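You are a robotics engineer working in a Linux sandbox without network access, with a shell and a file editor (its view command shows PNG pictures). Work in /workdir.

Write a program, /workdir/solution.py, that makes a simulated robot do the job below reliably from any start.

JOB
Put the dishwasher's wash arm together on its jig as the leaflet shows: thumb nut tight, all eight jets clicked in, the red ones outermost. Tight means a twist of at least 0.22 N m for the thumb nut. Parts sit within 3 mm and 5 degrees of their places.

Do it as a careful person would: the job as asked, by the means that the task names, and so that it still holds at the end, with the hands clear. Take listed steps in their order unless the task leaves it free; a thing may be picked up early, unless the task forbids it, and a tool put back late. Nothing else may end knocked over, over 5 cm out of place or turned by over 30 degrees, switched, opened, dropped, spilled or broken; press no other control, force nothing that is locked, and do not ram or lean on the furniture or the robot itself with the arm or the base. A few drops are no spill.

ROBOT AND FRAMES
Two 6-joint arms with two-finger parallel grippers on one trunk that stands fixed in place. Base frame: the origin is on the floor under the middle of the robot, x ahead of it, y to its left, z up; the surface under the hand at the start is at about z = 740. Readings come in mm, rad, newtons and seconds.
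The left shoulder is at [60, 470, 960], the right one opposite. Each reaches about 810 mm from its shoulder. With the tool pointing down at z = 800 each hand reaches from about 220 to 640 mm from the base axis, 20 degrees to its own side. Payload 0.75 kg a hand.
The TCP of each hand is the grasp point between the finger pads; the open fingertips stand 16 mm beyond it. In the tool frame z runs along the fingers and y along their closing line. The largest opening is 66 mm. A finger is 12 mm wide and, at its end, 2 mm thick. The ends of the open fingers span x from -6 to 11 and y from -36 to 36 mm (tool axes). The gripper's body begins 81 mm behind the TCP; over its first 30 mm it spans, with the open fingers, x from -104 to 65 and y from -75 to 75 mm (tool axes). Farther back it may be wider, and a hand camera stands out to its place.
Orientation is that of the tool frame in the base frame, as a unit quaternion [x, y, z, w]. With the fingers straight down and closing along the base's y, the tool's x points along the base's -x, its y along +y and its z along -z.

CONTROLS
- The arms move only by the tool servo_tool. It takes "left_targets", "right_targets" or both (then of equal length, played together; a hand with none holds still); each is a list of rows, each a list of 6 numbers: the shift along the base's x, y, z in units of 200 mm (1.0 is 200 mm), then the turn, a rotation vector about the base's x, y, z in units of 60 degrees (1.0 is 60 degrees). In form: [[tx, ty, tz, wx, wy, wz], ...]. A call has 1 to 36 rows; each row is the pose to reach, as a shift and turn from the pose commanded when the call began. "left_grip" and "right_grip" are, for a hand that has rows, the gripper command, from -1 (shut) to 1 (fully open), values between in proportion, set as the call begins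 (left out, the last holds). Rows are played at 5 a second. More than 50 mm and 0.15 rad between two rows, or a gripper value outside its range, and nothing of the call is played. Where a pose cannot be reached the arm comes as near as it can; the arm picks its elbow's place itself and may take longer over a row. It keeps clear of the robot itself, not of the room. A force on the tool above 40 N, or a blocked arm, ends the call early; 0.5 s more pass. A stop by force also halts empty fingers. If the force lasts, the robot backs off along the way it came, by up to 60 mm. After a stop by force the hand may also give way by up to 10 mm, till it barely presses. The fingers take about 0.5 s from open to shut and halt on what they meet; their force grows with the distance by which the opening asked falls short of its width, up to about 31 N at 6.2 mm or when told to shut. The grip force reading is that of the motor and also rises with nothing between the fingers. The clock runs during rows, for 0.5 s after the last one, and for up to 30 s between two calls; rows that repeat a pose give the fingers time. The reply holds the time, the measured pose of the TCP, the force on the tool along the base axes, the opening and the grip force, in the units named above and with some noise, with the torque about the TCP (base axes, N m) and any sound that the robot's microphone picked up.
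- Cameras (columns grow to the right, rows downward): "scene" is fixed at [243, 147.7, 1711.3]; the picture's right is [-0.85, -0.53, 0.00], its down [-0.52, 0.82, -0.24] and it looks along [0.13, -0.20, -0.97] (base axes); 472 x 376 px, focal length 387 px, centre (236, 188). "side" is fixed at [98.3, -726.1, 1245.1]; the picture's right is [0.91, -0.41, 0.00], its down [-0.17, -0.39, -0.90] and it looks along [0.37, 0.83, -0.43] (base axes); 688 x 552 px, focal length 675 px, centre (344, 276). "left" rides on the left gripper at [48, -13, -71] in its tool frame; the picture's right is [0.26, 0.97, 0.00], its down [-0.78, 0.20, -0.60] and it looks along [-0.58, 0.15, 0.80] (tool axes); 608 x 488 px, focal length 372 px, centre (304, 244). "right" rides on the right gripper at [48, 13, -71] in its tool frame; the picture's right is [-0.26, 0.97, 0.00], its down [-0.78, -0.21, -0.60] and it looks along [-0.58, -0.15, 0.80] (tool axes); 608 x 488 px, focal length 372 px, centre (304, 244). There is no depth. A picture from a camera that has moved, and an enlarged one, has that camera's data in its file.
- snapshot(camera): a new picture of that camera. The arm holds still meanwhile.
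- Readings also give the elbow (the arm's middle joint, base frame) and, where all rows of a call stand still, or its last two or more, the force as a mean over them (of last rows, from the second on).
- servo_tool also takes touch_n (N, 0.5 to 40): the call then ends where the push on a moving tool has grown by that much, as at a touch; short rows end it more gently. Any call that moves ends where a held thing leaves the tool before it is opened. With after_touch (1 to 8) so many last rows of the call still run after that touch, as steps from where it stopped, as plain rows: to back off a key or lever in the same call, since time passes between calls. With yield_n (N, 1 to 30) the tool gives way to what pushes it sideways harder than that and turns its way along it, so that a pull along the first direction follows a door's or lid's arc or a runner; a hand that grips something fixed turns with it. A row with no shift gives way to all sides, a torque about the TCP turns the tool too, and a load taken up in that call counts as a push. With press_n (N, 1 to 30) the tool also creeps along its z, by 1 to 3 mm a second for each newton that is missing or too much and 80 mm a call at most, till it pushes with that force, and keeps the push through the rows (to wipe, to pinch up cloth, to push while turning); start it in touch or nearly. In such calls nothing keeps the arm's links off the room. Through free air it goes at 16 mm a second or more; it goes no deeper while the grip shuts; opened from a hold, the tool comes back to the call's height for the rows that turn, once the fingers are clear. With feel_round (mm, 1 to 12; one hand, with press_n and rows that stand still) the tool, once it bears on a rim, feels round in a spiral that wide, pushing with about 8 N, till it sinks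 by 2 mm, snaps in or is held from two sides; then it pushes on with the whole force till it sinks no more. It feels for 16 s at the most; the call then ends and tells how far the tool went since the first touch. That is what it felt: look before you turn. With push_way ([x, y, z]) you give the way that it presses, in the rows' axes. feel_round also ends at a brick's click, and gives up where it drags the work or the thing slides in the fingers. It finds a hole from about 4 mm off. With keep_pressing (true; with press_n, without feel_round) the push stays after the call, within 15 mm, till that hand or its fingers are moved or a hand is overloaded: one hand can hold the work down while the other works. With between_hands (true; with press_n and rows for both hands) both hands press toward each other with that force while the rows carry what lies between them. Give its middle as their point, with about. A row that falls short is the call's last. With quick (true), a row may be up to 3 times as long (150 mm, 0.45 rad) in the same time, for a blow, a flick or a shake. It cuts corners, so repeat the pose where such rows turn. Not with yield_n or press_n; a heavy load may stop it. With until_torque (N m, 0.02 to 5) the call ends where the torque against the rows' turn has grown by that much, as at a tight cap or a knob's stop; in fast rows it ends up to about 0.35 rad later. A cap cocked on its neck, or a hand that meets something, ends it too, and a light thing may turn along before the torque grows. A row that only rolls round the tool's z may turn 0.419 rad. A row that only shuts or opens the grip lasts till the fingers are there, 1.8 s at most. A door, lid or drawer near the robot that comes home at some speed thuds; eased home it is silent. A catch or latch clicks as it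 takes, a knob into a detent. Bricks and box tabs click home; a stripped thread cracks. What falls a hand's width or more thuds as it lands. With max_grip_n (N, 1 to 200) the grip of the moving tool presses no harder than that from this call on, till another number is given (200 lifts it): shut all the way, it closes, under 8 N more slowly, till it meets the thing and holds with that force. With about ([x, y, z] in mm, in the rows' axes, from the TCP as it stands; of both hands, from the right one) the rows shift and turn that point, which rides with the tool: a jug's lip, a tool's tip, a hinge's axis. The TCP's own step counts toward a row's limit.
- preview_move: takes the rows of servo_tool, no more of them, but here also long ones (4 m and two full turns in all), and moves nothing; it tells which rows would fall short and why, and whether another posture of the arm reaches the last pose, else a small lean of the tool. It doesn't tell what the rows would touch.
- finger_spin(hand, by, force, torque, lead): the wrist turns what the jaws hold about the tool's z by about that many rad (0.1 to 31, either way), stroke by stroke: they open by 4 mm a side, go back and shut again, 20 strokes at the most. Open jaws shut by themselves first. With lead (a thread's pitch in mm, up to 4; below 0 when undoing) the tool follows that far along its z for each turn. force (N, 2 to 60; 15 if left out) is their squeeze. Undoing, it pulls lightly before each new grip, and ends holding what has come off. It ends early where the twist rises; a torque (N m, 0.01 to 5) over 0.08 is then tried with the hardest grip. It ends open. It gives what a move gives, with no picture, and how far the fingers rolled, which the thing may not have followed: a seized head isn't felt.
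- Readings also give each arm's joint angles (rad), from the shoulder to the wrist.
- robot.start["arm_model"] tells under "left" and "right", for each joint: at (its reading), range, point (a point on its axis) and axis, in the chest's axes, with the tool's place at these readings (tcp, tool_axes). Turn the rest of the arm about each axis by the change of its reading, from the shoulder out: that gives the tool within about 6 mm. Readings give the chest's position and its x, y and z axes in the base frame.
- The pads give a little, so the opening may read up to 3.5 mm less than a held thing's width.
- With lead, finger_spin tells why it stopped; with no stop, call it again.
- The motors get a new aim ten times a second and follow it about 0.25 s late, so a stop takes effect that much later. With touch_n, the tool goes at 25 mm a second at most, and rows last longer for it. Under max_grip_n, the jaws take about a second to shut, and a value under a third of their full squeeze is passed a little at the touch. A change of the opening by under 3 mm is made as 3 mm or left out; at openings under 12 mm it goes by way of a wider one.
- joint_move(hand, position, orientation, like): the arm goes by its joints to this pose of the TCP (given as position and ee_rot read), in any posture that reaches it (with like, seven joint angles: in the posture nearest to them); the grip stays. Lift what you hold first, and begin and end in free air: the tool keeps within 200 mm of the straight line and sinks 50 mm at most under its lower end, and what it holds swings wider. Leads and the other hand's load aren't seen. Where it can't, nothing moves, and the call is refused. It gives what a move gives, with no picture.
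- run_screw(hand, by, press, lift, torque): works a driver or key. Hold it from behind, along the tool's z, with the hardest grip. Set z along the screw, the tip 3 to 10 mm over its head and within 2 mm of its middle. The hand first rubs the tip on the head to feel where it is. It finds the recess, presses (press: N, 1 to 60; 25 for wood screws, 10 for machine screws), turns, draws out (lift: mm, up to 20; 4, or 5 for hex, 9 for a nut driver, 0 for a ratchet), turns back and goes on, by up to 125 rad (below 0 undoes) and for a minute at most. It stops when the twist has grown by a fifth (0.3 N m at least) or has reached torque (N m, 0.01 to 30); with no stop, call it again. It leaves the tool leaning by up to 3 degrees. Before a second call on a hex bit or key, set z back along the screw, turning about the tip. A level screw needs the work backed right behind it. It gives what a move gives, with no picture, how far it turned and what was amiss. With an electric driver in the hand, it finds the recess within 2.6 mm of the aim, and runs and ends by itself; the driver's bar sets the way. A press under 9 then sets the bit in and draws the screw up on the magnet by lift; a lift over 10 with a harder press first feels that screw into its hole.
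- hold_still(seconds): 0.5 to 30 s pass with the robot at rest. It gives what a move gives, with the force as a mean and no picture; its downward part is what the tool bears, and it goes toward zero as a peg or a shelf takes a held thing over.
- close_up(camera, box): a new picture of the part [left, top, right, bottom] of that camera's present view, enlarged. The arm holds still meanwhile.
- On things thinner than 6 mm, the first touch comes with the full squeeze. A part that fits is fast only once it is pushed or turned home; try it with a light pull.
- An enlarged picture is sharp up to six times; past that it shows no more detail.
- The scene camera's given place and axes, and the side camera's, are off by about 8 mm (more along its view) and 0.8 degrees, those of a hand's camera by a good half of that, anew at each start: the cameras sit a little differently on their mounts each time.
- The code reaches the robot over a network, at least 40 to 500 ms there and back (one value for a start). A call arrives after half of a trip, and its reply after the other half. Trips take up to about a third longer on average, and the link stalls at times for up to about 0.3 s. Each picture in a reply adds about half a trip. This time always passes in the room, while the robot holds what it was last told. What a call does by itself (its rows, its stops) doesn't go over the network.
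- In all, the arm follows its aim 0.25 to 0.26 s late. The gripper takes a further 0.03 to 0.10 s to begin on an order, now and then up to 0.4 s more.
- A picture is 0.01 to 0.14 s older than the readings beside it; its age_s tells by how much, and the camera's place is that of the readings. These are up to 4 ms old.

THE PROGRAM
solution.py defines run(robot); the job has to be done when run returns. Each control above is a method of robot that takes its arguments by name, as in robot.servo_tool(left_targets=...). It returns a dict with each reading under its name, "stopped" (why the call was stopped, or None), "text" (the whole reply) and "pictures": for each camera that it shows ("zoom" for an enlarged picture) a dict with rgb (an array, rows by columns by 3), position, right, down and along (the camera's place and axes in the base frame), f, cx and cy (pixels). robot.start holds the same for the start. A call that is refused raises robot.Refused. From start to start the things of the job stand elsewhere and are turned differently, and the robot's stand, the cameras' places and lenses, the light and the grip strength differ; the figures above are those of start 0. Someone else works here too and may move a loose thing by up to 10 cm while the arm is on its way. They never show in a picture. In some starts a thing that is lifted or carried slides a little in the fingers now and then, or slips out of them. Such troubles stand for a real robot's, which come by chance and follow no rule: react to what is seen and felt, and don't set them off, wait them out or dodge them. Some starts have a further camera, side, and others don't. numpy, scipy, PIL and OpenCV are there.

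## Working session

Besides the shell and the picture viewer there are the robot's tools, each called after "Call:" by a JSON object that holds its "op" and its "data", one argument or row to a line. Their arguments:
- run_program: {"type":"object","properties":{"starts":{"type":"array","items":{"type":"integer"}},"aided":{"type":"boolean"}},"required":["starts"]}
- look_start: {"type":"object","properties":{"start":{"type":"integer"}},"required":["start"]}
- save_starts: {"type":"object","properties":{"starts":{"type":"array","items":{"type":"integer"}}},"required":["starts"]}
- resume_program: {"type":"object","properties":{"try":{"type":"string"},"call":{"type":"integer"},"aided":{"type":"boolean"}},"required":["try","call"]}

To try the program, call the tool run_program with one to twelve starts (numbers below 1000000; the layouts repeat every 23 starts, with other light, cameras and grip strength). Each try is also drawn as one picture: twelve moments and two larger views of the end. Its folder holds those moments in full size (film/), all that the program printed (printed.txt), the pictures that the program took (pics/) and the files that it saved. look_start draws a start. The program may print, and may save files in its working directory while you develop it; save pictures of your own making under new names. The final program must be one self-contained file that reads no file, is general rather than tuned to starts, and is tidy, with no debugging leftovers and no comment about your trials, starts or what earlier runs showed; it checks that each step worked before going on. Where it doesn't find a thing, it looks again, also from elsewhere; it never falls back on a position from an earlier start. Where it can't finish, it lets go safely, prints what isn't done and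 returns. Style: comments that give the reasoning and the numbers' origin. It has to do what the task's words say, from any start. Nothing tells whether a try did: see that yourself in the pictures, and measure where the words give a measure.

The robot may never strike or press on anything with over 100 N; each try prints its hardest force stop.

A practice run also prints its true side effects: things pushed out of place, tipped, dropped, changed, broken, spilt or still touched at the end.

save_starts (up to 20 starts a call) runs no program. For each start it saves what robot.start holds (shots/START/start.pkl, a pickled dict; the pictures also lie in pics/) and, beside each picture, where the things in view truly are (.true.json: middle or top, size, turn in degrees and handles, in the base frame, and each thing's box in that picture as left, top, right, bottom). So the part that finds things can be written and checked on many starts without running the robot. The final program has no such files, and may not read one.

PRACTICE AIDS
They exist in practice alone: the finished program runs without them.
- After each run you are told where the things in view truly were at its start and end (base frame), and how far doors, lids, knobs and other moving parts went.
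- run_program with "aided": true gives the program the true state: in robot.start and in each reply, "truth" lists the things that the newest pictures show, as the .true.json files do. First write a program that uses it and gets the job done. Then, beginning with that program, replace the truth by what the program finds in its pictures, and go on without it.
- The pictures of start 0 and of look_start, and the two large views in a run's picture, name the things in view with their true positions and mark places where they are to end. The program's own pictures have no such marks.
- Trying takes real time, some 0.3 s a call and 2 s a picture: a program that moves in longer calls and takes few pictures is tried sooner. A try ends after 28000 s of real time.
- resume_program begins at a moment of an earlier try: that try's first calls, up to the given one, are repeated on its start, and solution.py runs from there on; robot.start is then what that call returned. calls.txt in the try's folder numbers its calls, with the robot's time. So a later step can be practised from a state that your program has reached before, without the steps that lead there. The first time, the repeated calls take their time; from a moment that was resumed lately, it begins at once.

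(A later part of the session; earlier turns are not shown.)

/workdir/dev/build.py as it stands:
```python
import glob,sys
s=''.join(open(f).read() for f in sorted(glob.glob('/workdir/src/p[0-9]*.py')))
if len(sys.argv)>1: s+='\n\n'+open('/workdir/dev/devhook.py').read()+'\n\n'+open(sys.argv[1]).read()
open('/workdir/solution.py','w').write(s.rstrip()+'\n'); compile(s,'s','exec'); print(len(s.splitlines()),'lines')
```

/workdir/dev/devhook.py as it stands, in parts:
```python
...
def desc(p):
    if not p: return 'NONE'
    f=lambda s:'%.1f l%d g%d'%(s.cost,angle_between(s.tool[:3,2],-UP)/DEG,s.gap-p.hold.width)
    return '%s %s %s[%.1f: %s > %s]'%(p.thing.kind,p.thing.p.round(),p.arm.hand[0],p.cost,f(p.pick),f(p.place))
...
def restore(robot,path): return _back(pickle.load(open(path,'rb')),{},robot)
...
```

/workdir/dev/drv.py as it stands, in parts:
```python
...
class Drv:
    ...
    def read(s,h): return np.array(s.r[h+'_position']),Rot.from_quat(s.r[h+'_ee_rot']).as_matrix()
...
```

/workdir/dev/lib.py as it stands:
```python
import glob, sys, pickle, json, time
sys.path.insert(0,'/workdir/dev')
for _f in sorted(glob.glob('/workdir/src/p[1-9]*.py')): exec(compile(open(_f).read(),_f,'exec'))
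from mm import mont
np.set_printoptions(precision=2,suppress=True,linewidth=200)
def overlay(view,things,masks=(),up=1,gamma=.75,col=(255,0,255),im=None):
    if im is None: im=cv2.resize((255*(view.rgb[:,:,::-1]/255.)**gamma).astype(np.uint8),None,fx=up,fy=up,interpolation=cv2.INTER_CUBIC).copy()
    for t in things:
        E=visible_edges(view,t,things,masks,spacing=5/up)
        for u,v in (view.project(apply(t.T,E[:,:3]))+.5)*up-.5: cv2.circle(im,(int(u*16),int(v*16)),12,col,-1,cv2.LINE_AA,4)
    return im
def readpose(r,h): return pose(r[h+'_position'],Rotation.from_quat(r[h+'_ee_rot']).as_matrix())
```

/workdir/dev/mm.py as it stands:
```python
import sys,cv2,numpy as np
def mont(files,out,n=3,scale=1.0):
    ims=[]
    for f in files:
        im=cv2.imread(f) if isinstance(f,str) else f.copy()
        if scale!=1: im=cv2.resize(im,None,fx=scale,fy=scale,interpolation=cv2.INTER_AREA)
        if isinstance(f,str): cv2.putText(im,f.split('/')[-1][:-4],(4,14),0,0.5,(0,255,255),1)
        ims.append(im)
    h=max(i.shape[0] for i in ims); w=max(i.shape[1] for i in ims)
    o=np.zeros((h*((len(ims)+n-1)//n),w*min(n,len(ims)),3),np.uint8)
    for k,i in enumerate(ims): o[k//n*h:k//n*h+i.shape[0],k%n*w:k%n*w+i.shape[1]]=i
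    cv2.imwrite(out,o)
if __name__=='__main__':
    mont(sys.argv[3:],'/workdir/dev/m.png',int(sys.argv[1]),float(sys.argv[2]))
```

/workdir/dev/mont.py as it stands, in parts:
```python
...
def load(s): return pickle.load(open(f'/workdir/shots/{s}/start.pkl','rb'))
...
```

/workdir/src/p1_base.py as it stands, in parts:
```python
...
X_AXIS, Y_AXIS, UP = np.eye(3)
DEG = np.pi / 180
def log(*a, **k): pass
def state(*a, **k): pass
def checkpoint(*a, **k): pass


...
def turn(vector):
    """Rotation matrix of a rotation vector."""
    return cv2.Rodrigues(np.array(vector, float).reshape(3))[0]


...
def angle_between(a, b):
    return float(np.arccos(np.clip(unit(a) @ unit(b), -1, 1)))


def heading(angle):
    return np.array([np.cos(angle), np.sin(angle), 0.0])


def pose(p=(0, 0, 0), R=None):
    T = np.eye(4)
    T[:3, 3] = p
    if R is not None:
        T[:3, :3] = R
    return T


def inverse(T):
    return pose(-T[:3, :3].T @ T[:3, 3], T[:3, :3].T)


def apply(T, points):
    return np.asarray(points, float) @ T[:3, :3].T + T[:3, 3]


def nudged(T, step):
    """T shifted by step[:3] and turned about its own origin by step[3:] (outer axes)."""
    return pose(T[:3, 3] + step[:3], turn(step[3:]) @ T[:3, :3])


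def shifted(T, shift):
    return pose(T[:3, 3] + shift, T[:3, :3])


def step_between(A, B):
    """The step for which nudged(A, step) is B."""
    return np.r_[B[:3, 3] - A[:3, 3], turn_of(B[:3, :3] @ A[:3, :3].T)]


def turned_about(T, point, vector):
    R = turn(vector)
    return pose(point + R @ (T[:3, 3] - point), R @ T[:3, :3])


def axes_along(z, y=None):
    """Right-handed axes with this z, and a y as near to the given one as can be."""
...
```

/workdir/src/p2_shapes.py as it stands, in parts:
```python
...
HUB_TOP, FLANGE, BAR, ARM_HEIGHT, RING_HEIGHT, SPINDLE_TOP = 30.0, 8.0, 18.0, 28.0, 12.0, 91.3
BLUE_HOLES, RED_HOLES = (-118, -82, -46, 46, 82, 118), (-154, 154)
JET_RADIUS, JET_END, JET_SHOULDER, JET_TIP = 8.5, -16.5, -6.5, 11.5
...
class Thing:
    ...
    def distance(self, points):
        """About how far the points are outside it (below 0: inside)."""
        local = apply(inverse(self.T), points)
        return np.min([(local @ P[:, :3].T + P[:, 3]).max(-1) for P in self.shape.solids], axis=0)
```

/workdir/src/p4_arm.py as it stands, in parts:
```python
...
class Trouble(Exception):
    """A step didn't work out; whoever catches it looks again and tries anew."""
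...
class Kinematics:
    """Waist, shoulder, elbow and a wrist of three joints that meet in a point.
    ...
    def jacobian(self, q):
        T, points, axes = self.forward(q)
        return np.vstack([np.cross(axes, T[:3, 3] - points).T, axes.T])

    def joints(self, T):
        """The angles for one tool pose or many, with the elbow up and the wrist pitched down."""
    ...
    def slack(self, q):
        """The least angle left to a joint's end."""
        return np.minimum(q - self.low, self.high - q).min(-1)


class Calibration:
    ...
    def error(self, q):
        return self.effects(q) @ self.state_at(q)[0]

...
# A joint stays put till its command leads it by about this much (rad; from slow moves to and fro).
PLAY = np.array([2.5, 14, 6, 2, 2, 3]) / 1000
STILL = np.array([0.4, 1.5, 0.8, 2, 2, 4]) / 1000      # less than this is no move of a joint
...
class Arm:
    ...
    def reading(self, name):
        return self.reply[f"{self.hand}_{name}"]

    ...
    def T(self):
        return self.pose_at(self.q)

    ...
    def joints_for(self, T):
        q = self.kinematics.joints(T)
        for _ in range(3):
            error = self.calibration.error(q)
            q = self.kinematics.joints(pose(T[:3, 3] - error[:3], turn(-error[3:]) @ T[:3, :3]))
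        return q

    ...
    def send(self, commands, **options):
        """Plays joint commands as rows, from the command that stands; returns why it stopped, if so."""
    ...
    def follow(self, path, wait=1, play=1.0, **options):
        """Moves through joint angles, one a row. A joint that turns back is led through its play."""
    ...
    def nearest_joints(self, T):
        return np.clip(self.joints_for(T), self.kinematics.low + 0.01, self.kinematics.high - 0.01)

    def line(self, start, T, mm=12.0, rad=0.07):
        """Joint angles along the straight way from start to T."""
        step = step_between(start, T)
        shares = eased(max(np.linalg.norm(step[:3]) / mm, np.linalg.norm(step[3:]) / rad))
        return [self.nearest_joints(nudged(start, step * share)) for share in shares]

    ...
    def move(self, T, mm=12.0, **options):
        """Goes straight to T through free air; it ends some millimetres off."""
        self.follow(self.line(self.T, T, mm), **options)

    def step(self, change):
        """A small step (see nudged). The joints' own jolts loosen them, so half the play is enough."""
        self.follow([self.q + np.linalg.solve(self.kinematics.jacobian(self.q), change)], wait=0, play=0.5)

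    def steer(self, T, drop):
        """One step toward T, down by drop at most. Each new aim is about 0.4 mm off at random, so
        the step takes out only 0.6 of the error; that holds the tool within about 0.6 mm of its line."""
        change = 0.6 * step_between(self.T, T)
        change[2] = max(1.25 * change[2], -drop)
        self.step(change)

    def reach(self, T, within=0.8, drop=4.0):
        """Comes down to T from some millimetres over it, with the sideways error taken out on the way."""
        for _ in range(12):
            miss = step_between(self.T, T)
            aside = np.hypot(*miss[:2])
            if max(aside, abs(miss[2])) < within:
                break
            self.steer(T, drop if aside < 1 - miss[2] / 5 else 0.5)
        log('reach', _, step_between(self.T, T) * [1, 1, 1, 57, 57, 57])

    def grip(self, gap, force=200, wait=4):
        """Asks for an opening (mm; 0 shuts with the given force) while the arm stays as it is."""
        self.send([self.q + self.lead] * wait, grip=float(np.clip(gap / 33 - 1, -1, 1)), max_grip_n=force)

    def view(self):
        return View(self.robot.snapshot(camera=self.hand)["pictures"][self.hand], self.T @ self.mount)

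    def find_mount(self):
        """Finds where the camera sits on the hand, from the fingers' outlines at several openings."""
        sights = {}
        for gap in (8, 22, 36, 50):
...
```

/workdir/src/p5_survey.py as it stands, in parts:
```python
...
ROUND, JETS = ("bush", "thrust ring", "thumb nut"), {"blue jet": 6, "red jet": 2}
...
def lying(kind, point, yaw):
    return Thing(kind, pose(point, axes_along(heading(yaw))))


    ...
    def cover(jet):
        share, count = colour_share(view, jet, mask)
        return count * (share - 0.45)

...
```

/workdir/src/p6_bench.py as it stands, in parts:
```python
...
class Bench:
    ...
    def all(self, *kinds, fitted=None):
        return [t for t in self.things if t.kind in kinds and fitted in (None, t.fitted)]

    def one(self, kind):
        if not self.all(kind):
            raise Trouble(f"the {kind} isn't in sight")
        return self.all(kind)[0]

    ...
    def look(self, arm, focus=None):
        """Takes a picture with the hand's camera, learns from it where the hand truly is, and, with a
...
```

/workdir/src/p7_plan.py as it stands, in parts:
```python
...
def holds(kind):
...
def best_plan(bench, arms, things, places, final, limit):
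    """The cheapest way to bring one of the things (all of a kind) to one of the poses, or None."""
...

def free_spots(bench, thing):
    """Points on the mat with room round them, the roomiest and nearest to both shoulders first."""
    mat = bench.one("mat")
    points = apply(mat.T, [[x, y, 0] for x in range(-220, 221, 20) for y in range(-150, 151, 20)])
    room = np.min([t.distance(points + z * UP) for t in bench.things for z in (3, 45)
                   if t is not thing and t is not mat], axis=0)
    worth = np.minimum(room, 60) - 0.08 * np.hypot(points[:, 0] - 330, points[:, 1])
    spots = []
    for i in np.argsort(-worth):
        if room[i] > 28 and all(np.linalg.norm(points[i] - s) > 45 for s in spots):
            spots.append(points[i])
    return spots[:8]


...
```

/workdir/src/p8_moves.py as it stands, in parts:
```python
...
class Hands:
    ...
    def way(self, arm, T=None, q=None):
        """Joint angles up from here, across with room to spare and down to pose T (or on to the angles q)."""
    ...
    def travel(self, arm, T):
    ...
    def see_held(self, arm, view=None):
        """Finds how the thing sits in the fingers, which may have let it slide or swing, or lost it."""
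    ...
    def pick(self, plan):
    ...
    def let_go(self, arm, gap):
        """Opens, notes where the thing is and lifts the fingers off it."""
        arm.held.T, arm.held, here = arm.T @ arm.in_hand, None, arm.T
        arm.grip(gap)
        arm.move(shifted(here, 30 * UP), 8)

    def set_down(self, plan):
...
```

```bash
cd /workdir; dev/L 013 | sed 's/ lead.*//' | grep -v ' look right' | cut -c1-170
```

```text
 231 #002 held thumb nut [0.94] [0.17 -0.04 -0.16 0.11 0.38 0.01]
 231 line up [3.22 -0.8 -0.06 1.45 -1.14 0.01]
 233 #004 held thumb nut [0.94] [0.03 -0.07 0. 0.29 0.2 0.01]
 233 line up [1.66 1.08 9.68 0.18 -0.6 0.]
 234 lower 0 off [-0.56 -1.81 18.24] tilt 0.4 F [4.3 4.6 -1.9] M [-0.02 0.09 -0.05]
 235 lower 0 off [0.47 -0.67 15.4] tilt 0.2 F [2.2 1.9 -2.2] M [0.09 -0.02 -0.02]
 236 lower 0 off [1.23 -0.52 19.3] tilt 0.2 F [-4. -4.9 -1.4] M [0.07 -0.07 0.01]
 237 lower 0 off [1.35 0.98 18.83] tilt 0.5 F [3.5 3.8 0.1] M [-0.06 0.08 0.01]
 238 lower 0 off [0.57 0.53 17.52] tilt 0.3 F [1.2 0.7 -1.] M [0.04 -0.05 0.01]
 239 lower 0 off [0.26 0.27 17.5] tilt 0.2 F [-1.1 -2.7 -1.8] M [0.03 -0.06 -0.01]
 240 lower 0 off [-0.61 -0.19 17.47] tilt 0.0 F [-3.4 -3.6 -2.3] M [0.04 -0.09 0.04]
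 240 lower 0 off [0.51 0.8 18.21] tilt 0.4 F [1.1 0.7 0.5] M [-0.07 0.07 -0.04]
 241 lower 0 off [1.02 1.87 18.25] tilt 0.6 F [0.2 0.5 0.3] M [-0.08 0.09 0.01]
 242 lower 0 off [0.4 1.73 18.05] tilt 0.5 F [-1.9 -2.6 -0.7] M [0.07 -0.07 0.]
 243 lower 0 off [0.23 0.41 18.11] tilt 0.2 F [-2.2 -2.1 0.3] M [0.12 -0.05 0.03]
 244 lower 0 off [-0.72 -1.05 17.68] tilt 0.4 F [-5.6 -5.3 -0.8] M [0.07 -0.06 0.01]
 245 lower 0 off [1.75 -0.12 17.71] tilt 0.3 F [0.8 1.7 0.7] M [-0.02 0.09 -0.03]
 245 lower 0 off [1.43 -0.23 17.11] tilt 0.2 F [-0.1 -1.2 -0.2] M [0.03 -0.01 0.03]
 246 lower 0 off [-0.27 -0.49 14.68] tilt 0.1 F [1. 2.1 0.3] M [-0.07 0.1 -0.05]
 247 lower 0 off [-1.07 0.02 13.66] tilt 0.1 F [0.6 0.6 0.3] M [-0.05 0.08 -0.05]
 248 lower 0 off [-0.71 0.37 13.08] tilt 0.1 F [1.3 1.3 1.6] M [-0.03 0.06 0.]
 249 lower 0 off [-0.34 -0.09 12.59] tilt 0.1 F [-0.2 0.4 1.5] M [-0.07 0.02 0.]
 250 lower 0 off [-0.08 -0.41 9.58] tilt 0.1 F [-0.1 -0.3 0.2] M [0. 0.06 0.02]
 251 lower 0 off [0.13 -0.3 9.5] tilt 0.1 F [-4.7 -3.1 5.1] M [-0.04 0.13 0.05]
 252 lower 0 off [0.29 -0.16 9.36] tilt 0.1 F [-6.6 -6.3 11.6] M [-0.16 0.15 -0.02]
 252 left 9.37
 252 CHECKPOINT nut on call 233 clock 341.70
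 252 q [0.82 1.03 0.77 -0.1 1.24 -2.56]
 254 first -0.25 tw -0.07 off [0.49 -0.03 9.37] tilt 0.4 F [-10.2 -11.8 9.5] M [-0.25 -0.04 0.04]
 259 stroke plan 40.00 0.00 0.00 40
 261 nut [0.35 -0.15 9.37] 0.50
 265 reach 7 [-0.26 0.24 0.05 0.08 -0.09 0.16]
 266 gripped 33.10 30.70 tw -0.01 F [1.1 0.4 1.7] M [-0.18 0.07 0.01]
 269 stroke 0 -1.70 tw -0.06 [4.4 4.36 -0.78] F [-8.2 -8.2 4.3] M [0. -0.27 0.05]
 272 stroke 0 -1.71 tw -0.03 [7.62 0.13 -1.33] F [4.5 3.5 7.6] M [-0.3 0.12 0.02]
 281 nut [0.39 -0.06 8.98] 0.34
 288 reach 11 [-0.64 0.76 -1.49 0.07 0.21 0.08]
 289 gripped 32.40 30.70 tw -0.04 F [-1.9 -2.8 0.2] M [-0.13 0.01 0.04]
 294 stroke 1 -1.69 tw -0.06 [3.9 4.41 1.64] F [-0.4 -0.9 0.2] M [-0.11 -0.18 0.06]
 298 stroke 1 -1.70 tw -0.05 [7.67 0.24 1.11] F [2. 0.8 3.2] M [-0.11 -0.06 0.05]
 306 nut [0.56 0.07 8.29] 0.09
 312 reach 11 [0.26 -0.36 -0.07 -0.17 0.11 -0.05]
 314 gripped 33.10 31.50 tw -0.05 F [2.5 2.7 7.2] M [0.01 0.13 0.05]
 317 stroke 2 -1.70 tw -0.05 [4.17 4.7 -0.62] F [-7.8 -7.7 -2.9] M [0. -0.26 0.05]
 321 stroke 2 -1.70 tw -0.06 [7.8 0.1 -1.23] F [1.1 1.4 -0.1] M [-0.23 -0.06 0.05]
 329 nut [0.42 0.07 7.49] 0.17
 335 reach 11 [-1.02 -1.22 -2.39 -0.39 0.49 0.09]
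 336 gripped 32.40 30.70 tw 0.00 F [0.8 1.3 8.2] M [-0.11 0.07 0.]
 340 stroke 3 -1.69 tw -0.06 [4.08 5.01 3.18] F [-6.3 -6. -0.2] M [0.04 -0.31 0.05]
 344 stroke 3 -1.71 tw -0.05 [8.4 0.03 2.63] F [5.9 6.5 9.2] M [-0.14 0.14 0.05]
 353 nut [0.54 -0.1 6.93] 0.22
 359 reach 11 [0.08 -1.09 -2.17 -0.36 0.14 -0.05]
 360 gripped 33.10 31.10 tw -0.02 F [-5.6 -6.1 1.2] M [0.3 0.04 0.02]
 364 stroke 4 -1.71 tw -0.04 [4.1 4.81 -0.68] F [-1.2 -1.6 1.4] M [-0.02 -0.13 0.04]
 367 stroke 4 -1.70 tw -0.04 [7.94 0.07 -1.] F [4.8 5.8 4.3] M [-0.2 0.09 0.03]
 375 nut [0.52 -0.02 6.25] 0.15
 378 reach 5 [1.16 -0.22 -0.98 0.07 -0.14 0.17]
 379 gripped 32.40 31.50 tw 0.00 F [5.7 4.4 0.1] M [-0.06 -0.01 0.]
 384 stroke 5 -1.70 tw -0.10 [4.26 5.72 0.86] F [-6.5 -7.3 -1.1] M [0.1 -0.24 0.09]
 388 stroke 5 -1.71 tw -0.04 [9.11 0.13 0.17] F [0.4 2.2 0.2] M [-0.1 0.04 0.04]
 397 nut [0.89 -0.08 5.46] 0.61
 401 reach 8 [-0.65 0.68 -1. -0.03 0.36 0.11]
 402 gripped 33.10 31.20 tw -0.02 F [2.9 1.9 1.7] M [-0.08 -0.01 0.02]
 405 stroke 6 -1.69 tw -0.05 [4.29 4.5 0.94] F [-2.8 -2.5 -4.8] M [-0.01 -0.16 0.05]
 409 stroke 6 -1.71 tw -0.03 [7.66 -0.02 0.51] F [1.6 2. -5.7] M [-0.08 -0.06 0.03]
 418 nut [0.87 -0.09 4.81] 0.87
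 423 reach 10 [-0.25 0.19 0.07 -0.15 0.25 -0.18]
 425 gripped 32.40 31.60 tw -0.01 F [2.9 2.2 -0.3] M [0.05 -0.03 0.01]
 429 stroke 7 -1.70 tw -0.06 [4.21 4.34 -0.22] F [-6. -6. -9.] M [0.01 -0.25 0.05]
 433 stroke 7 -1.71 tw -0.03 [7.67 -0.02 -0.46] F [2.7 2.5 -7.6] M [-0.04 -0.06 0.03]
 442 nut [0.65 -0.17 3.86] 0.59
 448 reach 11 [-0.92 -0.8 -1.07 -0.48 0.41 0.1]
 449 gripped 33.10 31.50 tw -0.02 F [1.3 0.7 2.2] M [-0.14 0.06 0.02]
 454 stroke 8 -1.70 tw -0.06 [4.05 4.54 1.03] F [-5. -5.6 0.7] M [0.14 -0.31 0.05]
 458 stroke 8 -1.71 tw -0.06 [7.52 0.1 0.46] F [-2.4 -1.6 -0.3] M [0.22 0.01 0.07]
 467 nut [0.61 -0.36 2.9] 1.06
 472 reach 11 [0.94 0.06 1.14 0.37 -0.31 -0.01]
 474 gripped 32.20 31.10 tw -0.02 F [-2.2 -2.7 -0.8] M [-0.11 0.02 0.02]
 479 stroke 9 -1.70 tw -0.03 [4.32 5.47 -1.89] F [-9.4 -7.8 3.3] M [0.06 -0.28 0.02]
 484 stroke 9 -1.70 tw -0.03 [8.61 0.32 -2.19] F [4.4 3.9 5.9] M [-0.24 0.22 0.02]
 493 nut [0.78 -0.2 2.32] 0.74
 497 reach 9 [-0.05 0.23 -0.22 -0.06 0.26 0.08]
 498 gripped 33.10 31.00 tw -0.03 F [-2.6 -3. -0.3] M [0.13 -0.05 0.03]
 504 stroke 10 -1.70 tw -0.07 [4.09 5.08 0.1] F [-8.4 -7.1 -5.] M [0.11 -0.22 0.07]
 513 stroke 10 -1.70 tw -0.10 [9. 0.05 -0.05] F [6.1 5.3 -1.7] M [-0.12 0.01 0.1]
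 522 nut [0.69 -0.11 1.65] 0.51
 526 reach 7 [0.15 0.37 -0.66 -0.15 -0.04 0.03]
 528 gripped 33.10 30.30 tw 0.02 F [3.8 4.8 1.1] M [-0.17 0.07 -0.02]
 531 TEXT servo_tool stopped in row 3 (right hand): the torque grew by the amount asked; the commanded pose is now the measured one
 531 STOP the right arm was stopped: stopped in row 3 (right hand): the torque grew by the amount asked; the commanded pose is now the measured one
 531 stroke 11 -0.07 tw 0.13 [-1.02 -0.06 0.83] F [-1.5 -2.4 2.8] M [0.21 -0.01 -0.13]
 534 TEXT servo_tool stopped in row 5 (right hand): the torque grew by the amount asked; the commanded pose is now the measured one
 534 STOP the right arm was stopped: stopped in row 5 (right hand): the torque grew by the amount asked; the commanded pose is now the measured one
 534 stroke 11 -0.30 tw 0.37 [-2.16 1.83 1.01] F [1.4 2.2 0.9] M [-0.05 0.03 -0.37]
 538 nut [0.92 -0.19 1.41] 0.87
 544 reach 11 [-1.8 -0.39 -0.87 -0.38 0.34 0.06]
 547 gripped 32.90 31.20 tw -0.00 F [-1.8 -0.8 0.3] M [-0.11 -0.2 0.]
 549 TEXT servo_tool stopped in row 3 (right hand): the torque grew by the amount asked; the commanded pose is now the measured one
 549 STOP the right arm was stopped: stopped in row 3 (right hand): the torque grew by the amount asked; the commanded pose is now the measured one
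 549 stroke 12 -0.04 tw 0.17 [1.2 0.24 0.75] F [-2. -0.7 -0.3] M [-0.01 0.02 -0.17]
 551 TEXT servo_tool stopped in row 3 (right hand): the torque grew by the amount asked; the commanded pose is now the measured one
 551 STOP the right arm was stopped: stopped in row 3 (right hand): the torque grew by the amount asked; the commanded pose is now the measured one
 551 stroke 12 -0.04 tw 0.25 [1.24 0.3 0.73] F [-1.3 -0.9 0.] M [0.05 -0.05 -0.25]
 554 nut [0.42 -0.09 0.7] 0.97
 560 reach 11 [1.27 0.6 1.29 0.19 -0.24 0.02]
 563 gripped 32.90 31.50 tw -0.05 F [-6.8 -7.4 -0.1] M [0.38 -0.02 0.05]
 565 TEXT servo_tool stopped in row 2 (right hand): the torque grew by the amount asked; the commanded pose is now the measured one
 565 STOP the right arm was stopped: stopped in row 2 (right hand): the torque grew by the amount asked; the commanded pose is now the measured one
 565 stroke 13 -0.04 tw 0.19 [-0.85 0.03 -0.23] F [-0.3 -1.1 -0.1] M [0.02 -0.07 -0.19]
 567 TEXT servo_tool stopped in row 3 (right hand): the torque grew by the amount asked; the commanded pose is now the measured one
 567 STOP the right arm was stopped: stopped in row 3 (right hand): the torque grew by the amount asked; the commanded pose is now the measured one
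 567 stroke 13 -0.03 tw 0.26 [-1.03 0.16 -0.24] F [-0.8 -0.4 0.1] M [0. -0.05 -0.26]
```

```bash
cd /workdir
cat > dev/an2.py <<'E'
from lib import *
st=pickle.load(open('/workdir/shots/0/start.pkl','rb')); K=Kinematics(st,'right')
np.set_printoptions(precision=2,suppress=True,linewidth=220)
D=np.array([[float(x) for x in l.split()[1:]] for l in open(sys.argv[1])]); a,b=int(sys.argv[2]),int(sys.argv[3])
q,lead,W=D[:,:6],D[:,6:12],D[:,12:]
u=np.array([-(K.jacobian(qq)*np.repeat([.001,1],3)[:,None]).T@w for qq,w in zip(q,W)])
for i in range(a,b): print(i,'dq',((q[i]-q[i-1])*1000).round(1),'lead',(lead[i]*1000).round(),'u',u[i])
dl,du=np.diff(lead,axis=0),np.diff(u,axis=0); ok=np.abs(np.diff(q,axis=0)).max(1)<.05
for j in range(6):
    k=(dl[ok,j]@du[ok,j])/(dl[ok,j]@dl[ok,j]); print(j,'K',k,'res',np.std(du[ok,j]-k*dl[ok,j]),'corr',np.corrcoef(dl[ok,j],du[ok,j])[0,1])
E
cd dev; python3 an2.py ../runs/013_start0/forces.txt 1 19; python3 an2.py ../runs/012_start0/forces.txt 1 26
```

```text
1 dq [  0.2   0.   10.6  -0.9 -20.4   4. ] lead [ -2. -38.  17.   7. -37.  -6.] u [ 0.15 -0.9   0.14 -0.02  0.6  -0.03]
2 dq [ -0.5   0.6 -14.5  -0.2  15.3   0. ] lead [ -1. -35.  22.   8. -51.  -6.] u [ 0.35 -1.31 -1.97  0.03 -1.19  0.  ]
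3 dq [ 1.6 -0.7  3.5 -0.2 -9.2  2. ] lead [ -1. -32.  27.   9. -44.  -8.] u [-0.12  0.46  1.26  0.01  0.93  0.02]
4 dq [ 0.4 -0.1  4.4  0.1 -1.6 -6. ] lead [ -2. -30.  23.   9. -38.  -4.] u [ 0.2  -0.38  0.09  0.07  0.3   0.  ]
5 dq [-0.3  0.2 -0.5  1.   2.3  0. ] lead [ -2. -27.  17.   9. -39.  -2.] u [ 0.65 -1.24 -1.21  0.17 -0.53 -0.01]
6 dq [ 0.5 -0.2  0.1  0.2  4.2  6. ] lead [ -2. -24.  16.   9. -43.  -6.] u [ 0.03 -1.72 -1.92 -0.03 -0.94  0.03]
7 dq [-0.2  0.1 -2.1 -0.1 -4.1  0. ] lead [ -2. -21.  17.   9. -43.  -8.] u [ 0.21  0.31  0.39  0.07  0.16 -0.03]
8 dq [ 0.5  0.2  0.   0.2 -5.1 -2. ] lead [ -3. -19.  17.   9. -37.  -7.] u [-0.13  0.1   0.11 -0.04 -0.01  0.02]
9 dq [-0.1  0.5 -0.8  2.   3.  -2. ] lead [ -6. -18.  16.   7. -31.  -6.] u [ 0.27 -0.62 -0.95  0.05 -0.55 -0.01]
10 dq [-0.2 -0.2 -0.1 -3.1  5.   0. ] lead [ -6. -15.  17.   9. -34.  -5.] u [-0.08  0.   -0.57 -0.08 -0.47  0.01]
11 dq [-2.3  1.6 -2.7  4.9 10.   0. ] lead [ -4. -15.  20.   5. -44.  -5.] u [-0.15 -1.12 -2.15 -0.14 -1.45  0.  ]
12 dq [ -0.2   1.   -0.8  -5.1 -10.2   4. ] lead [ -1. -14.  29.   8. -44.  -7.] u [-0.33  0.5   0.61 -0.14  0.3  -0.03]
13 dq [ 0.2  0.7  0.6  0.1  0.2 -2. ] lead [  0. -14.  32.   8. -45.  -7.] u [ 0.42 -0.18 -0.28  0.13 -0.17  0.03]
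14 dq [ 1.8 -0.3  8.4 -0.1 -4.4  0. ] lead [ -1. -12.  26.   9. -43.  -7.] u [-0.39  0.28  0.55 -0.15  0.33 -0.04]
15 dq [ 1.5  1.6  0.4  0.2 -0.4  0. ] lead [ -2. -11.  26.   9. -46.  -7.] u [ 0.05  0.17  0.23 -0.02  0.08 -0.04]
16 dq [-0.1 -0.3  3.  -0.  -5.9  0. ] lead [ -6.  -9.  24.  10. -44.  -7.] u [0.01 1.05 0.92 0.03 0.34 0.  ]
17 dq [-2.2  0.5  0.5  3.3 -0.8 -5. ] lead [ -4.  -6.  23.   7. -45.  -1.] u [-0.24  0.81  0.45 -0.02  0.    0.01]
18 dq [ 0.   5.5 -0.3 -2.  -2.6  7. ] lead [ -4.  -9.  23.   7. -45.  -5.] u [ 0.06  0.04 -0.05 -0.01 -0.09  0.02]
0 K -14.406044708014049 res 0.43216096595365955 corr -0.04704710433741917
1 K 23.460524121832727 res 1.12640588006781 corr 0.06815569968995423
2 K 120.52784487691193 res 1.2217499415118531 corr 0.40831017856244967
3 K -9.695357532074489 res 0.16182034346660082 corr -0.19359071465384944
4 K 65.78453729214118 res 0.7928500603335606 corr 0.47044642188442237
5 K 5.241868105931396 res 0.05282412831714952 corr 0.6321902462667179
1 dq [ -0.1   0.2  11.1 -11.1 -12.9   5. ] lead [ -2. -36.  23.   7. -44.  -4.] u [-0.2   0.7   1.44  0.02  0.94  0.01]
2 dq [ 0.4 -0.7  1.   5.2  0.3  0. ] lead [ -3. -33.  25.   8. -48.  -5.] u [0.33 0.41 0.81 0.21 0.5  0.02]
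3 dq [ 0.  -0.7  3.1 -0.  -9.4  0. ] lead [ -6. -17.  23.   9. -43.  -6.] u [ 0.41  1.13  1.22  0.2   0.52 -0.01]
4 dq [-0.3  0.4  7.5 -0.1 -8.8  0. ] lead [ -6. -15.  16.  10. -34.  -7.] u [0.19 0.54 0.88 0.12 0.51 0.03]
5 dq [-0.2  0.6 -0.4 -0.1  0.2  0. ] lead [ -6. -12.   8.  11. -30.  -7.] u [ 0.15  0.31 -0.57  0.1  -0.62  0.04]
6 dq [-0.1 -0.3 -4.4  6.  12.6 -5. ] lead [ -6.  -8.  10.   6. -41.  -3.] u [ 0.02 -1.17 -2.12 -0.1  -1.33 -0.01]
7 dq [-1.7  1.7 -2.2 -3.9 -7.5 -2. ] lead [ -5.  -6.  12.   5. -39.   2.] u [ 0.13 -0.14 -0.42  0.05 -0.36  0.  ]
8 dq [ 0.2  2.   0.3 -1.9  0.2 10. ] lead [ -1.  -6.  19.   7. -39.  -5.] u [ 0.7  -0.53 -0.64  0.15 -0.34 -0.02]
9 dq [ 1.3  0.3  0.2 -1.2  0.1  0. ] lead [ -2.  -5.  21.   9. -40.  -7.] u [ 0.09  0.26  0.21  0.03  0.07 -0.01]
10 dq [ 0.8  1.4  0.   0.2  0.3 -1. ] lead [ -2.  -5.  23.  10. -43.  -8.] u [-0.39  0.57  0.49 -0.13  0.14 -0.  ]
11 dq [ 0.3 -0.1 10.   0.1 -8.   0. ] lead [ -3.  -4.  16.  11. -38. -10.] u [-0.42  0.64  0.84 -0.08  0.41 -0.  ]
12 dq [-0.3 -0.2  1.7  4.9 -4.2 -2. ] lead [ -6.  -1.  14.   7. -37.  -9.] u [-0.09  0.59  0.48  0.08  0.13  0.03]
13 dq [-1.   8.4 -4.9 -0.3  3.4 -4. ] lead [ -5.  -6.  11.   6. -41.  -4.] u [-0.2  -0.88 -1.83 -0.12 -1.19 -0.03]
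14 dq [ -0.4   3.5  13.6   0.5 -22.7   0. ] lead [ -5.  -1.  15.   4. -38.  -2.] u [-0.28  0.77  0.52 -0.09  0.07  0.01]
15 dq [ -0.1  10.1   7.9  -2.  -17.7   2. ] lead [ -5.  -2.  18.   5. -40.  -1.] u [-0.66  0.56  0.51 -0.21  0.17 -0.02]
16 dq [ -0.2   5.6  14.4  -0.1 -21.8   4. ] lead [ -4.   2.  13.   4. -37.  -2.] u [-0.24  1.31  1.24  0.    0.48  0.01]
17 dq [  0.4  10.4   9.   -1.9 -18.8   1. ] lead [ -5.   2.  13.   5. -37.  -0.] u [-0.39  0.56  0.97 -0.09  0.57 -0.  ]
18 dq [ -0.   12.1   4.1  -1.  -14.9   6. ] lead [ -5.   0.  17.   4. -40.  -4.] u [0.04 0.63 0.58 0.02 0.17 0.01]
19 dq [ -0.2   9.3   8.4  -0.6 -19.3   1. ] lead [ -5.   2.  15.   4. -39.  -2.] u [0.1  0.86 0.74 0.08 0.23 0.  ]
20 dq [  0.4  10.4   4.4  -1.9 -13.4   2. ] lead [ -5.   1.  16.   5. -40.  -2.] u [-0.22  0.82  0.64 -0.04  0.17  0.02]
21 dq [-0.1  5.9  2.  -0.1 -9.2  2. ] lead [ -5.  -0.  16.   4. -37.  -3.] u [-0.02  1.11  0.95  0.08  0.3  -0.  ]
22 dq [ 0.1  2.5  0.9  0.1 -3.   0. ] lead [ -5.  -0.  16.   4. -37.  -2.] u [-0.09  1.23  1.31  0.04  0.54 -0.01]
23 dq [ 0.5  0.2  1.6 -1.9 -2.4  2. ] lead [ -6.   2.  15.   6. -38.  -4.] u [-0.3   3.34  2.2   0.05  0.43 -0.  ]
24 dq [-0.2  0.2 -0.  -0.1 -0.1  0. ] lead [ -5.   4.  16.   5. -41.  -3.] u [-0.57  4.08  1.86 -0.01 -0.21 -0.01]
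25 dq [-0.   0.2  0.1 -0.  -1.   1. ] lead [ -5.   6.  17.   5. -43.  -4.] u [-0.33  5.03  2.4   0.08 -0.14 -0.04]
0 K 7.91462922120958 res 0.38837633945589456 corr 0.022754554986376144
1 K 38.578139668917345 res 1.0437206444098637 corr 0.11861854635584562
2 K 89.40009357900121 res 0.8541636970526398 corr 0.3687510701265421
3 K 5.075324104931654 res 0.13516568826997447 corr 0.05914240676459297
4 K 20.144443789613312 res 0.5249609923223837 corr 0.16132911508699607
5 K -1.9476644632534366 res 0.03225503664487597 corr -0.12919807527638377
```

```bash
cd /workdir; python3 - <<'E'
p='/workdir/src/p4_arm.py'; s=open(p).read()
a=s.index("    def step(self, change):"); b=s.index("    def grip(")
s=s[:a]+'''    def step(self, change):
        """A small step (see nudged). The joints' own jolts loosen them, so half the play is enough."""
        q, lead, side = self.q, self.lead, self.side
        weight = np.repeat([1, 40], 3)         # a degree of lean counts as 0.7 mm
        J = self.kinematics.jacobian(q) * weight[:, None]
        wanted, downward = np.linalg.solve(J, weight * change), np.linalg.solve(J, np.r_[-UP, 0, 0, 0])
        # On the way down the wrist makes a small correction rather than that the shoulder or elbow turn back.
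        free = (PLAY < 0.005) | (wanted * downward > 0) | (np.abs(wanted) > 0.012) | (change[2] > 0)
        wanted[free], wanted[~free] = np.linalg.lstsq(J[:, free], weight * change, rcond=None)[0], 0
        self.follow([q + wanted], wait=0, play=0.5)
        stuck = (np.abs(self.q - q) < 2 * STILL) & (PLAY > 0.01)
        self.side = np.where(stuck, np.clip(side + (self.lead - lead) / PLAY, -1, 1), self.side)

    def steer(self, T, drop):
        """One step toward T, down by drop at most. Each new aim is about 0.4 mm off at random, so
        the step takes out only 0.6 of the error; that holds the tool within about 0.6 mm of its line."""
        change = 0.6 * step_between(self.T, T)
        change[2] = max(1.25 * change[2], -drop)
        self.step(change)

    def reach(self, T, within=0.9, drop=5.0):
        """Comes down to T from some millimetres over it, with the sideways error taken out on the way."""
        for _ in range(10):
            miss = step_between(self.T, T)
            aside = np.hypot(*miss[:2])
            if aside < 1.5 * within and abs(miss[2]) < within:
                break
            self.steer(T, drop if aside < 1.5 - miss[2] / 4 else 1.0)
        log('reach', _, step_between(self.T, T) * [1, 1, 1, 57, 57, 57])

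'''+s[b:]
s=s.replace("PLAY = np.array([2.5, 14, 6, 2, 2, 3]) / 1000","PLAY = np.array([2.5, 16, 6, 2, 2, 3]) / 1000")
open(p,'w').write(s)

p='/workdir/src/p7_plan.py'; s=open(p).read()
a=s.index("def free_spots(")
s=s[:a]+'''def free_spots(bench, thing, also=()):
    """Points on the mat with room round them, the roomiest and nearest to both shoulders first."""
    mat = bench.one("mat")
    points = apply(mat.T, [[x, y, 0] for x in range(-220, 221, 20) for y in range(-150, 151, 20)])
    room = np.min([t.distance(points + z * UP) for t in [*bench.things, *also] for z in (3, 45)
                   if t is not thing and t is not mat], axis=0)
    worth = np.minimum(room, 60) - 0.08 * np.hypot(points[:, 0] - 330, points[:, 1])
    spots = []
    for i in np.argsort(-worth):
        if room[i] > 28 and all(np.linalg.norm(points[i] - s) > 45 for s in spots):
            spots.append(points[i])
    return spots[:8]


def resting_poses(arms, thing, spot):
    """Ways for the thing to rest at this spot; a jet points about at one of the shoulders."""
    if thing.kind not in JETS:
        return [pose(spot)]
    return [lying(thing.kind, spot + JET_RADIUS * UP, np.arctan2(*(arm.kinematics.shoulder - spot)[1::-1]) + aside).T
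            for arm in arms for aside in (-0.6, 0, 0.6)]


def staging_places(bench, arms, thing, goals, later):
    """Poses on the mat from which the thing can be taken well for a goal, once the bench is as in later."""
    options, now = [], thing.T
    for spot in free_spots(bench, thing, later.things):
        for thing.T in resting_poses(arms, thing, spot):
            onward = best_plan(later, arms, [thing], goals, True, GOOD)
            if onward:
                options.append((onward.cost, thing.T))
        thing.T = now
        if len(options) > 10:
            break
    return [T for _, T in sorted(options, key=lambda o: o[0])[:8]]


GOOD, BEARABLE = 4.5, 14.0             # costs of plans: one to take as it is, the worst to take at all


'''
open(p,'w').write(s)
E
cat > src/p9_job.py <<'E'
# ---------------------------------------------------------------- the assembly

# For each part on the spindle: its height on the jig, and the height at which it first meets a close fit
# (the spindle's top; for the wash arm, the top of the bush).
STACK = {"bush": (HUB_TOP, SPINDLE_TOP), "wash arm": (HUB_TOP + FLANGE, HUB_TOP + 34),
         "thrust ring": (HUB_TOP + FLANGE + ARM_HEIGHT, SPINDLE_TOP),
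         "thumb nut": (HUB_TOP + FLANGE + ARM_HEIGHT + RING_HEIGHT, SPINDLE_TOP)}
HOLES = {"blue jet": BLUE_HOLES, "red jet": RED_HOLES}
PITCH, THREAD = 1.5, 9.3               # the nut sinks 1.5 mm a turn, 9.3 mm from where it first rests
TWIST = 0.35                           # N m as read: the 0.22 asked for, 0.05 of joint friction, and a margin


class Job(Hands):
    def goals(self, kind):
        """The places that are still to be filled with this kind."""
        if kind in STACK:
            return [self.bench.one("jig").T @ pose(STACK[kind][0] * UP)]
        bar = self.bench.one("wash arm")
        level = bar.T if bar.fitted else self.goals("wash arm")[0]
        places = [level @ pose([x, 0, BAR - JET_SHOULDER]) for x in HOLES[kind]]
        return [T for T in places if all(np.linalg.norm(t.p - T[:3, 3]) > 15 for t in self.bench.all(*JETS, fitted=True))]

    def restage(self, things, later):
        """A plan to lay one of the things out where it can be taken well for its place, or None."""
        places = staging_places(self.bench, self.arms, things[0], self.goals(things[0].kind), later)
        return best_plan(self.bench, self.arms, things, places, False, BEARABLE)

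    def fetch(self, kind):
        """Takes a loose thing of this kind in a hold that suits its place; returns the plan."""
        bench, goals = self.bench, self.goals(kind)
        things = bench.all(kind, fitted=False)
        if not things:
            raise Trouble(f"no loose {kind} is in sight")
        plan = best_plan(bench, self.arms, things, goals, True, BEARABLE)
        if kind != "wash arm" and (not plan or plan.cost > GOOD):
            detour = self.restage(things, bench)
            if detour and (not plan or detour.cost < plan.cost):
                log('detour', desc(detour))
                self.pick(detour)
                self.set_down(detour)
                plan = best_plan(bench, self.arms, things, goals, True, BEARABLE)
        if not plan:
            raise Trouble(f"no {kind} can be taken as it lies")
        log('plan', desc(plan))
        self.pick(plan)
        return plan

    def clear_jig(self):
        """Lays aside the parts that the wash arm would cover."""
        bench = self.bench
        later = copy.copy(bench)
        bar = Thing("wash arm", self.goals("wash arm")[0])
        later.things = [t for t in bench.things if t.kind != "wash arm"] + [bar]
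        for thing in bench.all(*JETS, *ROUND, fitted=False):
            if bar.distance(np.r_[thing.p[:2], bar.p[2] + 5]) < 40:
                plan = self.restage([thing], later)
                places = [plan.place.T] if plan else []
                afterwards = best_plan(later, self.arms, [thing], places, False, GOOD)
                log('clear', desc(plan), desc(afterwards))
                if plan and not afterwards:
                    self.pick(plan)
                    self.set_down(plan)

    # --- putting a thing into its fit

    def tool_for(self, arm, goal):
        """The tool pose that puts the held thing at goal; a round thing keeps its present turn."""
        now = arm.T @ arm.in_hand
        if arm.held.kind != "wash arm":
            goal = pose(goal[:3, 3], axes_along(goal[:3, 2], now[:3, 1]))
        return goal @ inverse(arm.in_hand)

    def line_up(self, arm, goal, height):
        """Looks at the held thing and its goal in one picture, and brings it over the goal, never upward."""
        for _ in range(3):
            self.see_held(arm, self.bench.look(arm)[0])
            tool = self.tool_for(arm, goal)
            miss = step_between(arm.T, shifted(tool, height * UP))
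            log('line up', miss * [1, 1, 1, 57, 57, 57])
            if np.hypot(*miss[:2]) < 4 and np.linalg.norm(miss[3:]) < 0.04:
                break
            arm.move(shifted(tool, max(height, height - miss[2] - 6) * UP), 6)
        return tool

    def lower(self, arm, goal, entry):
        """Lowers the held thing into its fit, which begins entry mm over the goal, till it bears on something.

        Returns how high over the goal that is."""
        tool, on_rim = self.line_up(arm, goal, entry + 8), 0
        for _ in range(80):
            height, push = arm.T[2, 3] - tool[2, 3], arm.reading("wrist_force")[2]
            aside = np.linalg.norm((arm.T - tool)[:2, 3])
            if height < entry - 2.2:
                if push > 5:
                    return height
                arm.step(np.r_[0, 0, -np.clip(height / 2, 2, 12), 0, 0, 0])
            elif push > 4.5 and height < entry + 3:
                # It stands on the rim: slide to the middle, and then round it in growing circles.
                on_rim += 1
                if on_rim > 20:
                    break
                arm.steer(shifted(tool, 0.15 * max(on_rim - 3, 0) * heading(on_rim) + (height + (push - 6) / 2) * UP), 1)
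            else:
                careful = 0.7 if aside > 0.8 + (height - entry) / 3 > 1.0 else 2 if height < entry + 7 else 4
                arm.steer(shifted(tool, -10 * UP), careful)
            log('lower', on_rim, state(arm, goal))
        raise Trouble(f"the {arm.held.kind} doesn't find its way in")

    def stack(self, kind):
        level, rim = STACK[kind]
        plan = self.fetch(kind)
        arm, goal, thing = plan.arm, plan.place.T, plan.thing
        self.travel(arm, shifted(goal, (SPINDLE_TOP - level + 20) * UP) @ inverse(arm.in_hand))
        checkpoint(kind + ' over', self, plan)
        if rim < SPINDLE_TOP:
            arm.move(shifted(self.line_up(arm, goal, SPINDLE_TOP - level + 8), (rim - level + 14) * UP), 6)
        left = self.lower(arm, goal, rim - level)
        log('left', left)
        self.let_go(arm, plan.place.gap)
        thing.T, thing.fitted = shifted(goal, THREAD * UP * (kind == "thumb nut")), True
        self.bench.look(arm)
        checkpoint(kind + ' done', self)

    # --- the thumb nut

    def nut_stroke(self, nut):
        """The arm, its first tool pose and the angle of the best stroke about the spindle.

        A hand that has to lean to reach the nut swings round it, and can do so only on the near side."""
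        best, angles = (0, None, None, 0), np.arange(0, 720, 10) * DEG
        for hold in holds(nut.kind):
            tools = np.array([pose(nut.p, turn(-a * UP)) for a in angles]) @ inverse(hold.in_hand)
            for arm in self.arms:
                q = arm.kinematics.joints(tools)
                offset = pose(arm.calibration.error(q[arm.kinematics.slack(q).argmax()])[:3])
                if arm.kinematics.slack(arm.kinematics.joints(inverse(offset) @ tools)).max() < 0.03:
                    continue
                q, run = np.tile([arm.joints_for(T) for T in tools[:36]], (2, 1)), 0
                for i, free in enumerate(arm.kinematics.slack(q) > 0.08):
                    run = (run + 1 if run and np.abs(q[i] - q[i - 1]).max() < 0.45 else 1) * free
                    run = min(run, 30)
                    if run - 6 * hold.cost > best[0]:
                        best = (run - 6 * hold.cost, arm, tools[i - run + 1], (run - 1) * 10 * DEG)
        if best[3] < 0.5:
            raise Trouble("the thumb nut is out of reach for turning")
        return best[1:]

    def swing(self, arm, axis, angle, end=None, **options):
        """Turns the hand clockwise about the upright through axis; with end, it blends over into that pose."""
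        here, rows = arm.T, int(abs(angle) / 0.13) + 1
        rest = np.zeros(6) if end is None else step_between(turned_about(here, axis, -angle * UP), end)
        arm.follow([arm.nearest_joints(nudged(turned_about(here, axis, -angle * share * UP), rest * min(1, 3 * share)))
                    for share in np.arange(1, rows + 1) / rows], play=0.5, **options)

    def tighten(self):
        nut = self.bench.one("thumb nut")
        seat = self.goals(nut.kind)[0][:3, 3]
        arm, first, angle = self.nut_stroke(nut)
        log('stroke', arm.hand, angle, angle_between(first[:3, 2], -UP) / DEG)
        first = shifted(first, seat - nut.p)
        arm.grip(48, wait=1)
        self.travel(arm, shifted(first, nut.p - seat + 16 * UP))
        self.bench.look(arm)

        def twist():
            return np.dot(arm.reading("moment"), arm.T[:3, 2]) / -arm.T[2, 2]

        for _ in range(int(16 * np.pi / angle) + 8):
            arm.reach(shifted(first, nut.p - seat), 2.0)
            arm.grip(0, wait=2)
            before = arm.q
            log('gripped', arm.gap, twist(), state(arm))
            try:
                self.swing(arm, seat, angle, until_torque=0.2, wait=0)
                stopped = False
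            except Trouble:
                stopped = True
            turned = np.arctan2(*(np.cross(arm.T[:3, 1], first[:3, 1])[2], arm.T[:3, 1] @ first[:3, 1]))
            turned = (turned + 0.3) % (2 * np.pi) - 0.3
            nut.T = shifted(nut.T, -min(PITCH * turned / (2 * np.pi), nut.p[2] - seat[2]) * UP)
            log('turned', turned, twist(), nut.p - seat, arm.T[:3, 3] - first[:3, 3], state(arm))
            while stopped and turned < angle + 0.15:
                self.swing(arm, seat, 0.025, wait=2)
                turned += 0.025
                log('ramp', turned, twist(), arm.q, state(arm))
                if twist() > TWIST:
                    here = arm.T
                    arm.send([arm.q], grip=48 / 33 - 1)
                    arm.move(shifted(here, 25 * UP), 8)
                    nut.T = shifted(nut.T, seat - nut.p)
                    return
            arm.grip(48, wait=2)
            self.swing(arm, seat, -turned, shifted(first, nut.p - seat + 3 * UP))
        raise Trouble("the thumb nut doesn't get tight")

    # --- the jets

    def insert(self, kind):
        plan = self.fetch(kind)
        arm, goal, jet = plan.arm, plan.place.T, plan.thing
        self.travel(arm, shifted(goal, 28 * UP) @ inverse(arm.in_hand))
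        checkpoint(kind + ' over', self, plan)
        left = self.lower(arm, goal, JET_SHOULDER - JET_END)
        log('left', left)
        for _ in range(14):
            arm.step(np.r_[0, 0, -2.5, 0, 0, 0])
            log('push', state(arm, goal))
            if "click" in arm.reply["text"] or arm.reading("wrist_force")[2] > 28:
                break
        self.see_held(arm, self.bench.look(arm)[0])
        log('pushed', state(arm, goal))
        here = arm.T
        arm.send([arm.q + 0.2 * arm.lead])
        self.let_go(arm, plan.place.gap)
        jet.T, jet.fitted = goal, True
        self.bench.look(arm)
        checkpoint(kind + ' done', self)
E
sed -i '1i import copy\n' src/p1_base.py
cat > dev/e10.py <<'E'
def run(robot):
    H,plan=restore(robot,'/workdir/runs/013_start0/cp233.pkl'); B=H.bench; arm=plan.arm; goal=plan.place.T; nut=plan.thing
    try:
        H.let_go(arm,48); nut.T,nut.fitted=shifted(goal,THREAD*UP),True
        H.tighten(); checkpoint('tight',H)
        for k in range(3): H.insert('blue jet')
    except Trouble as e: log('TROUBLE',e)
E
python3 dev/build.py dev/e10.py
```

```text
1693 lines
```

Call:
{"op": "resume_program", "data": {
  "try": "013_start0",
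  "call": 233
}}

```text
start 0: the program ran to its end; ended at 603 s after 119 calls; force stops 0; side effects: arm nut is still touched; picture: runs/014_start0/film.png
truly, at the start (base frame, mm): bearing bush middle [457.0, -252.0, 758.0], turned -45.0 degrees; wash arm middle [554.0, -67.0, 755.0], turned -92.0 degrees; thrust ring middle [356.0, -177.0, 747.0], turned 94.0 degrees; thumb nut middle [362.0, -240.0, 750.0], turned -140.0 degrees; blue jet middle [426.0, 111.0, 750.0], turned 167.0 degrees; blue jet middle [387.0, -91.0, 750.0], turned 94.0 degrees; blue jet middle [460.0, -135.0, 756.0], turned -19.0 degrees; red jet middle [467.0, 152.0, 750.0], turned 12.0 degrees; blue jet middle [251.0, 144.0, 748.0], turned -174.0 degrees; blue jet middle [360.0, 181.0, 750.0], turned 163.0 degrees; blue jet middle [328.0, -112.0, 750.0], turned -147.0 degrees; red jet middle [335.0, -64.0, 750.0], turned 75.0 degrees; jet drainer middle [345.0, 60.0, 749.0], turned -90.0 degrees; scrap tray middle [385.0, 300.0, 756.0], turned -90.0 degrees; knurled nut middle [475.0, 445.0, 890.0], turned -90.0 degrees; spray guard middle [475.0, 445.0, 872.0], turned -90.0 degrees
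truly, at the end (base frame, mm): bearing bush middle [470.0, -60.0, 788.0], turned -120.0 degrees; wash arm middle [470.0, -60.0, 793.0], turned -90.0 degrees; thrust ring middle [470.0, -60.0, 813.0], turned 135.0 degrees; thumb nut middle [470.0, -60.0, 828.0], turned 97.0 degrees; blue jet middle [426.0, 111.0, 750.0], turned 167.0 degrees; blue jet middle [387.0, -91.0, 750.0], turned 94.0 degrees; blue jet middle [460.0, -135.0, 756.0], turned -19.0 degrees; red jet middle [467.0, 152.0, 750.0], turned 12.0 degrees; blue jet middle [251.0, 144.0, 748.0], turned -174.0 degrees; blue jet middle [360.0, 181.0, 750.0], turned 163.0 degrees; blue jet middle [328.0, -112.0, 750.0], turned -147.0 degrees; red jet middle [335.0, -64.0, 750.0], turned 75.0 degrees; jet drainer middle [345.0, 60.0, 749.0], turned -90.0 degrees; wash arm leaflet middle [787.0, -47.0, 873.0], turned -90.0 degrees; scrap tray middle [385.0, 300.0, 756.0], turned -90.0 degrees
```

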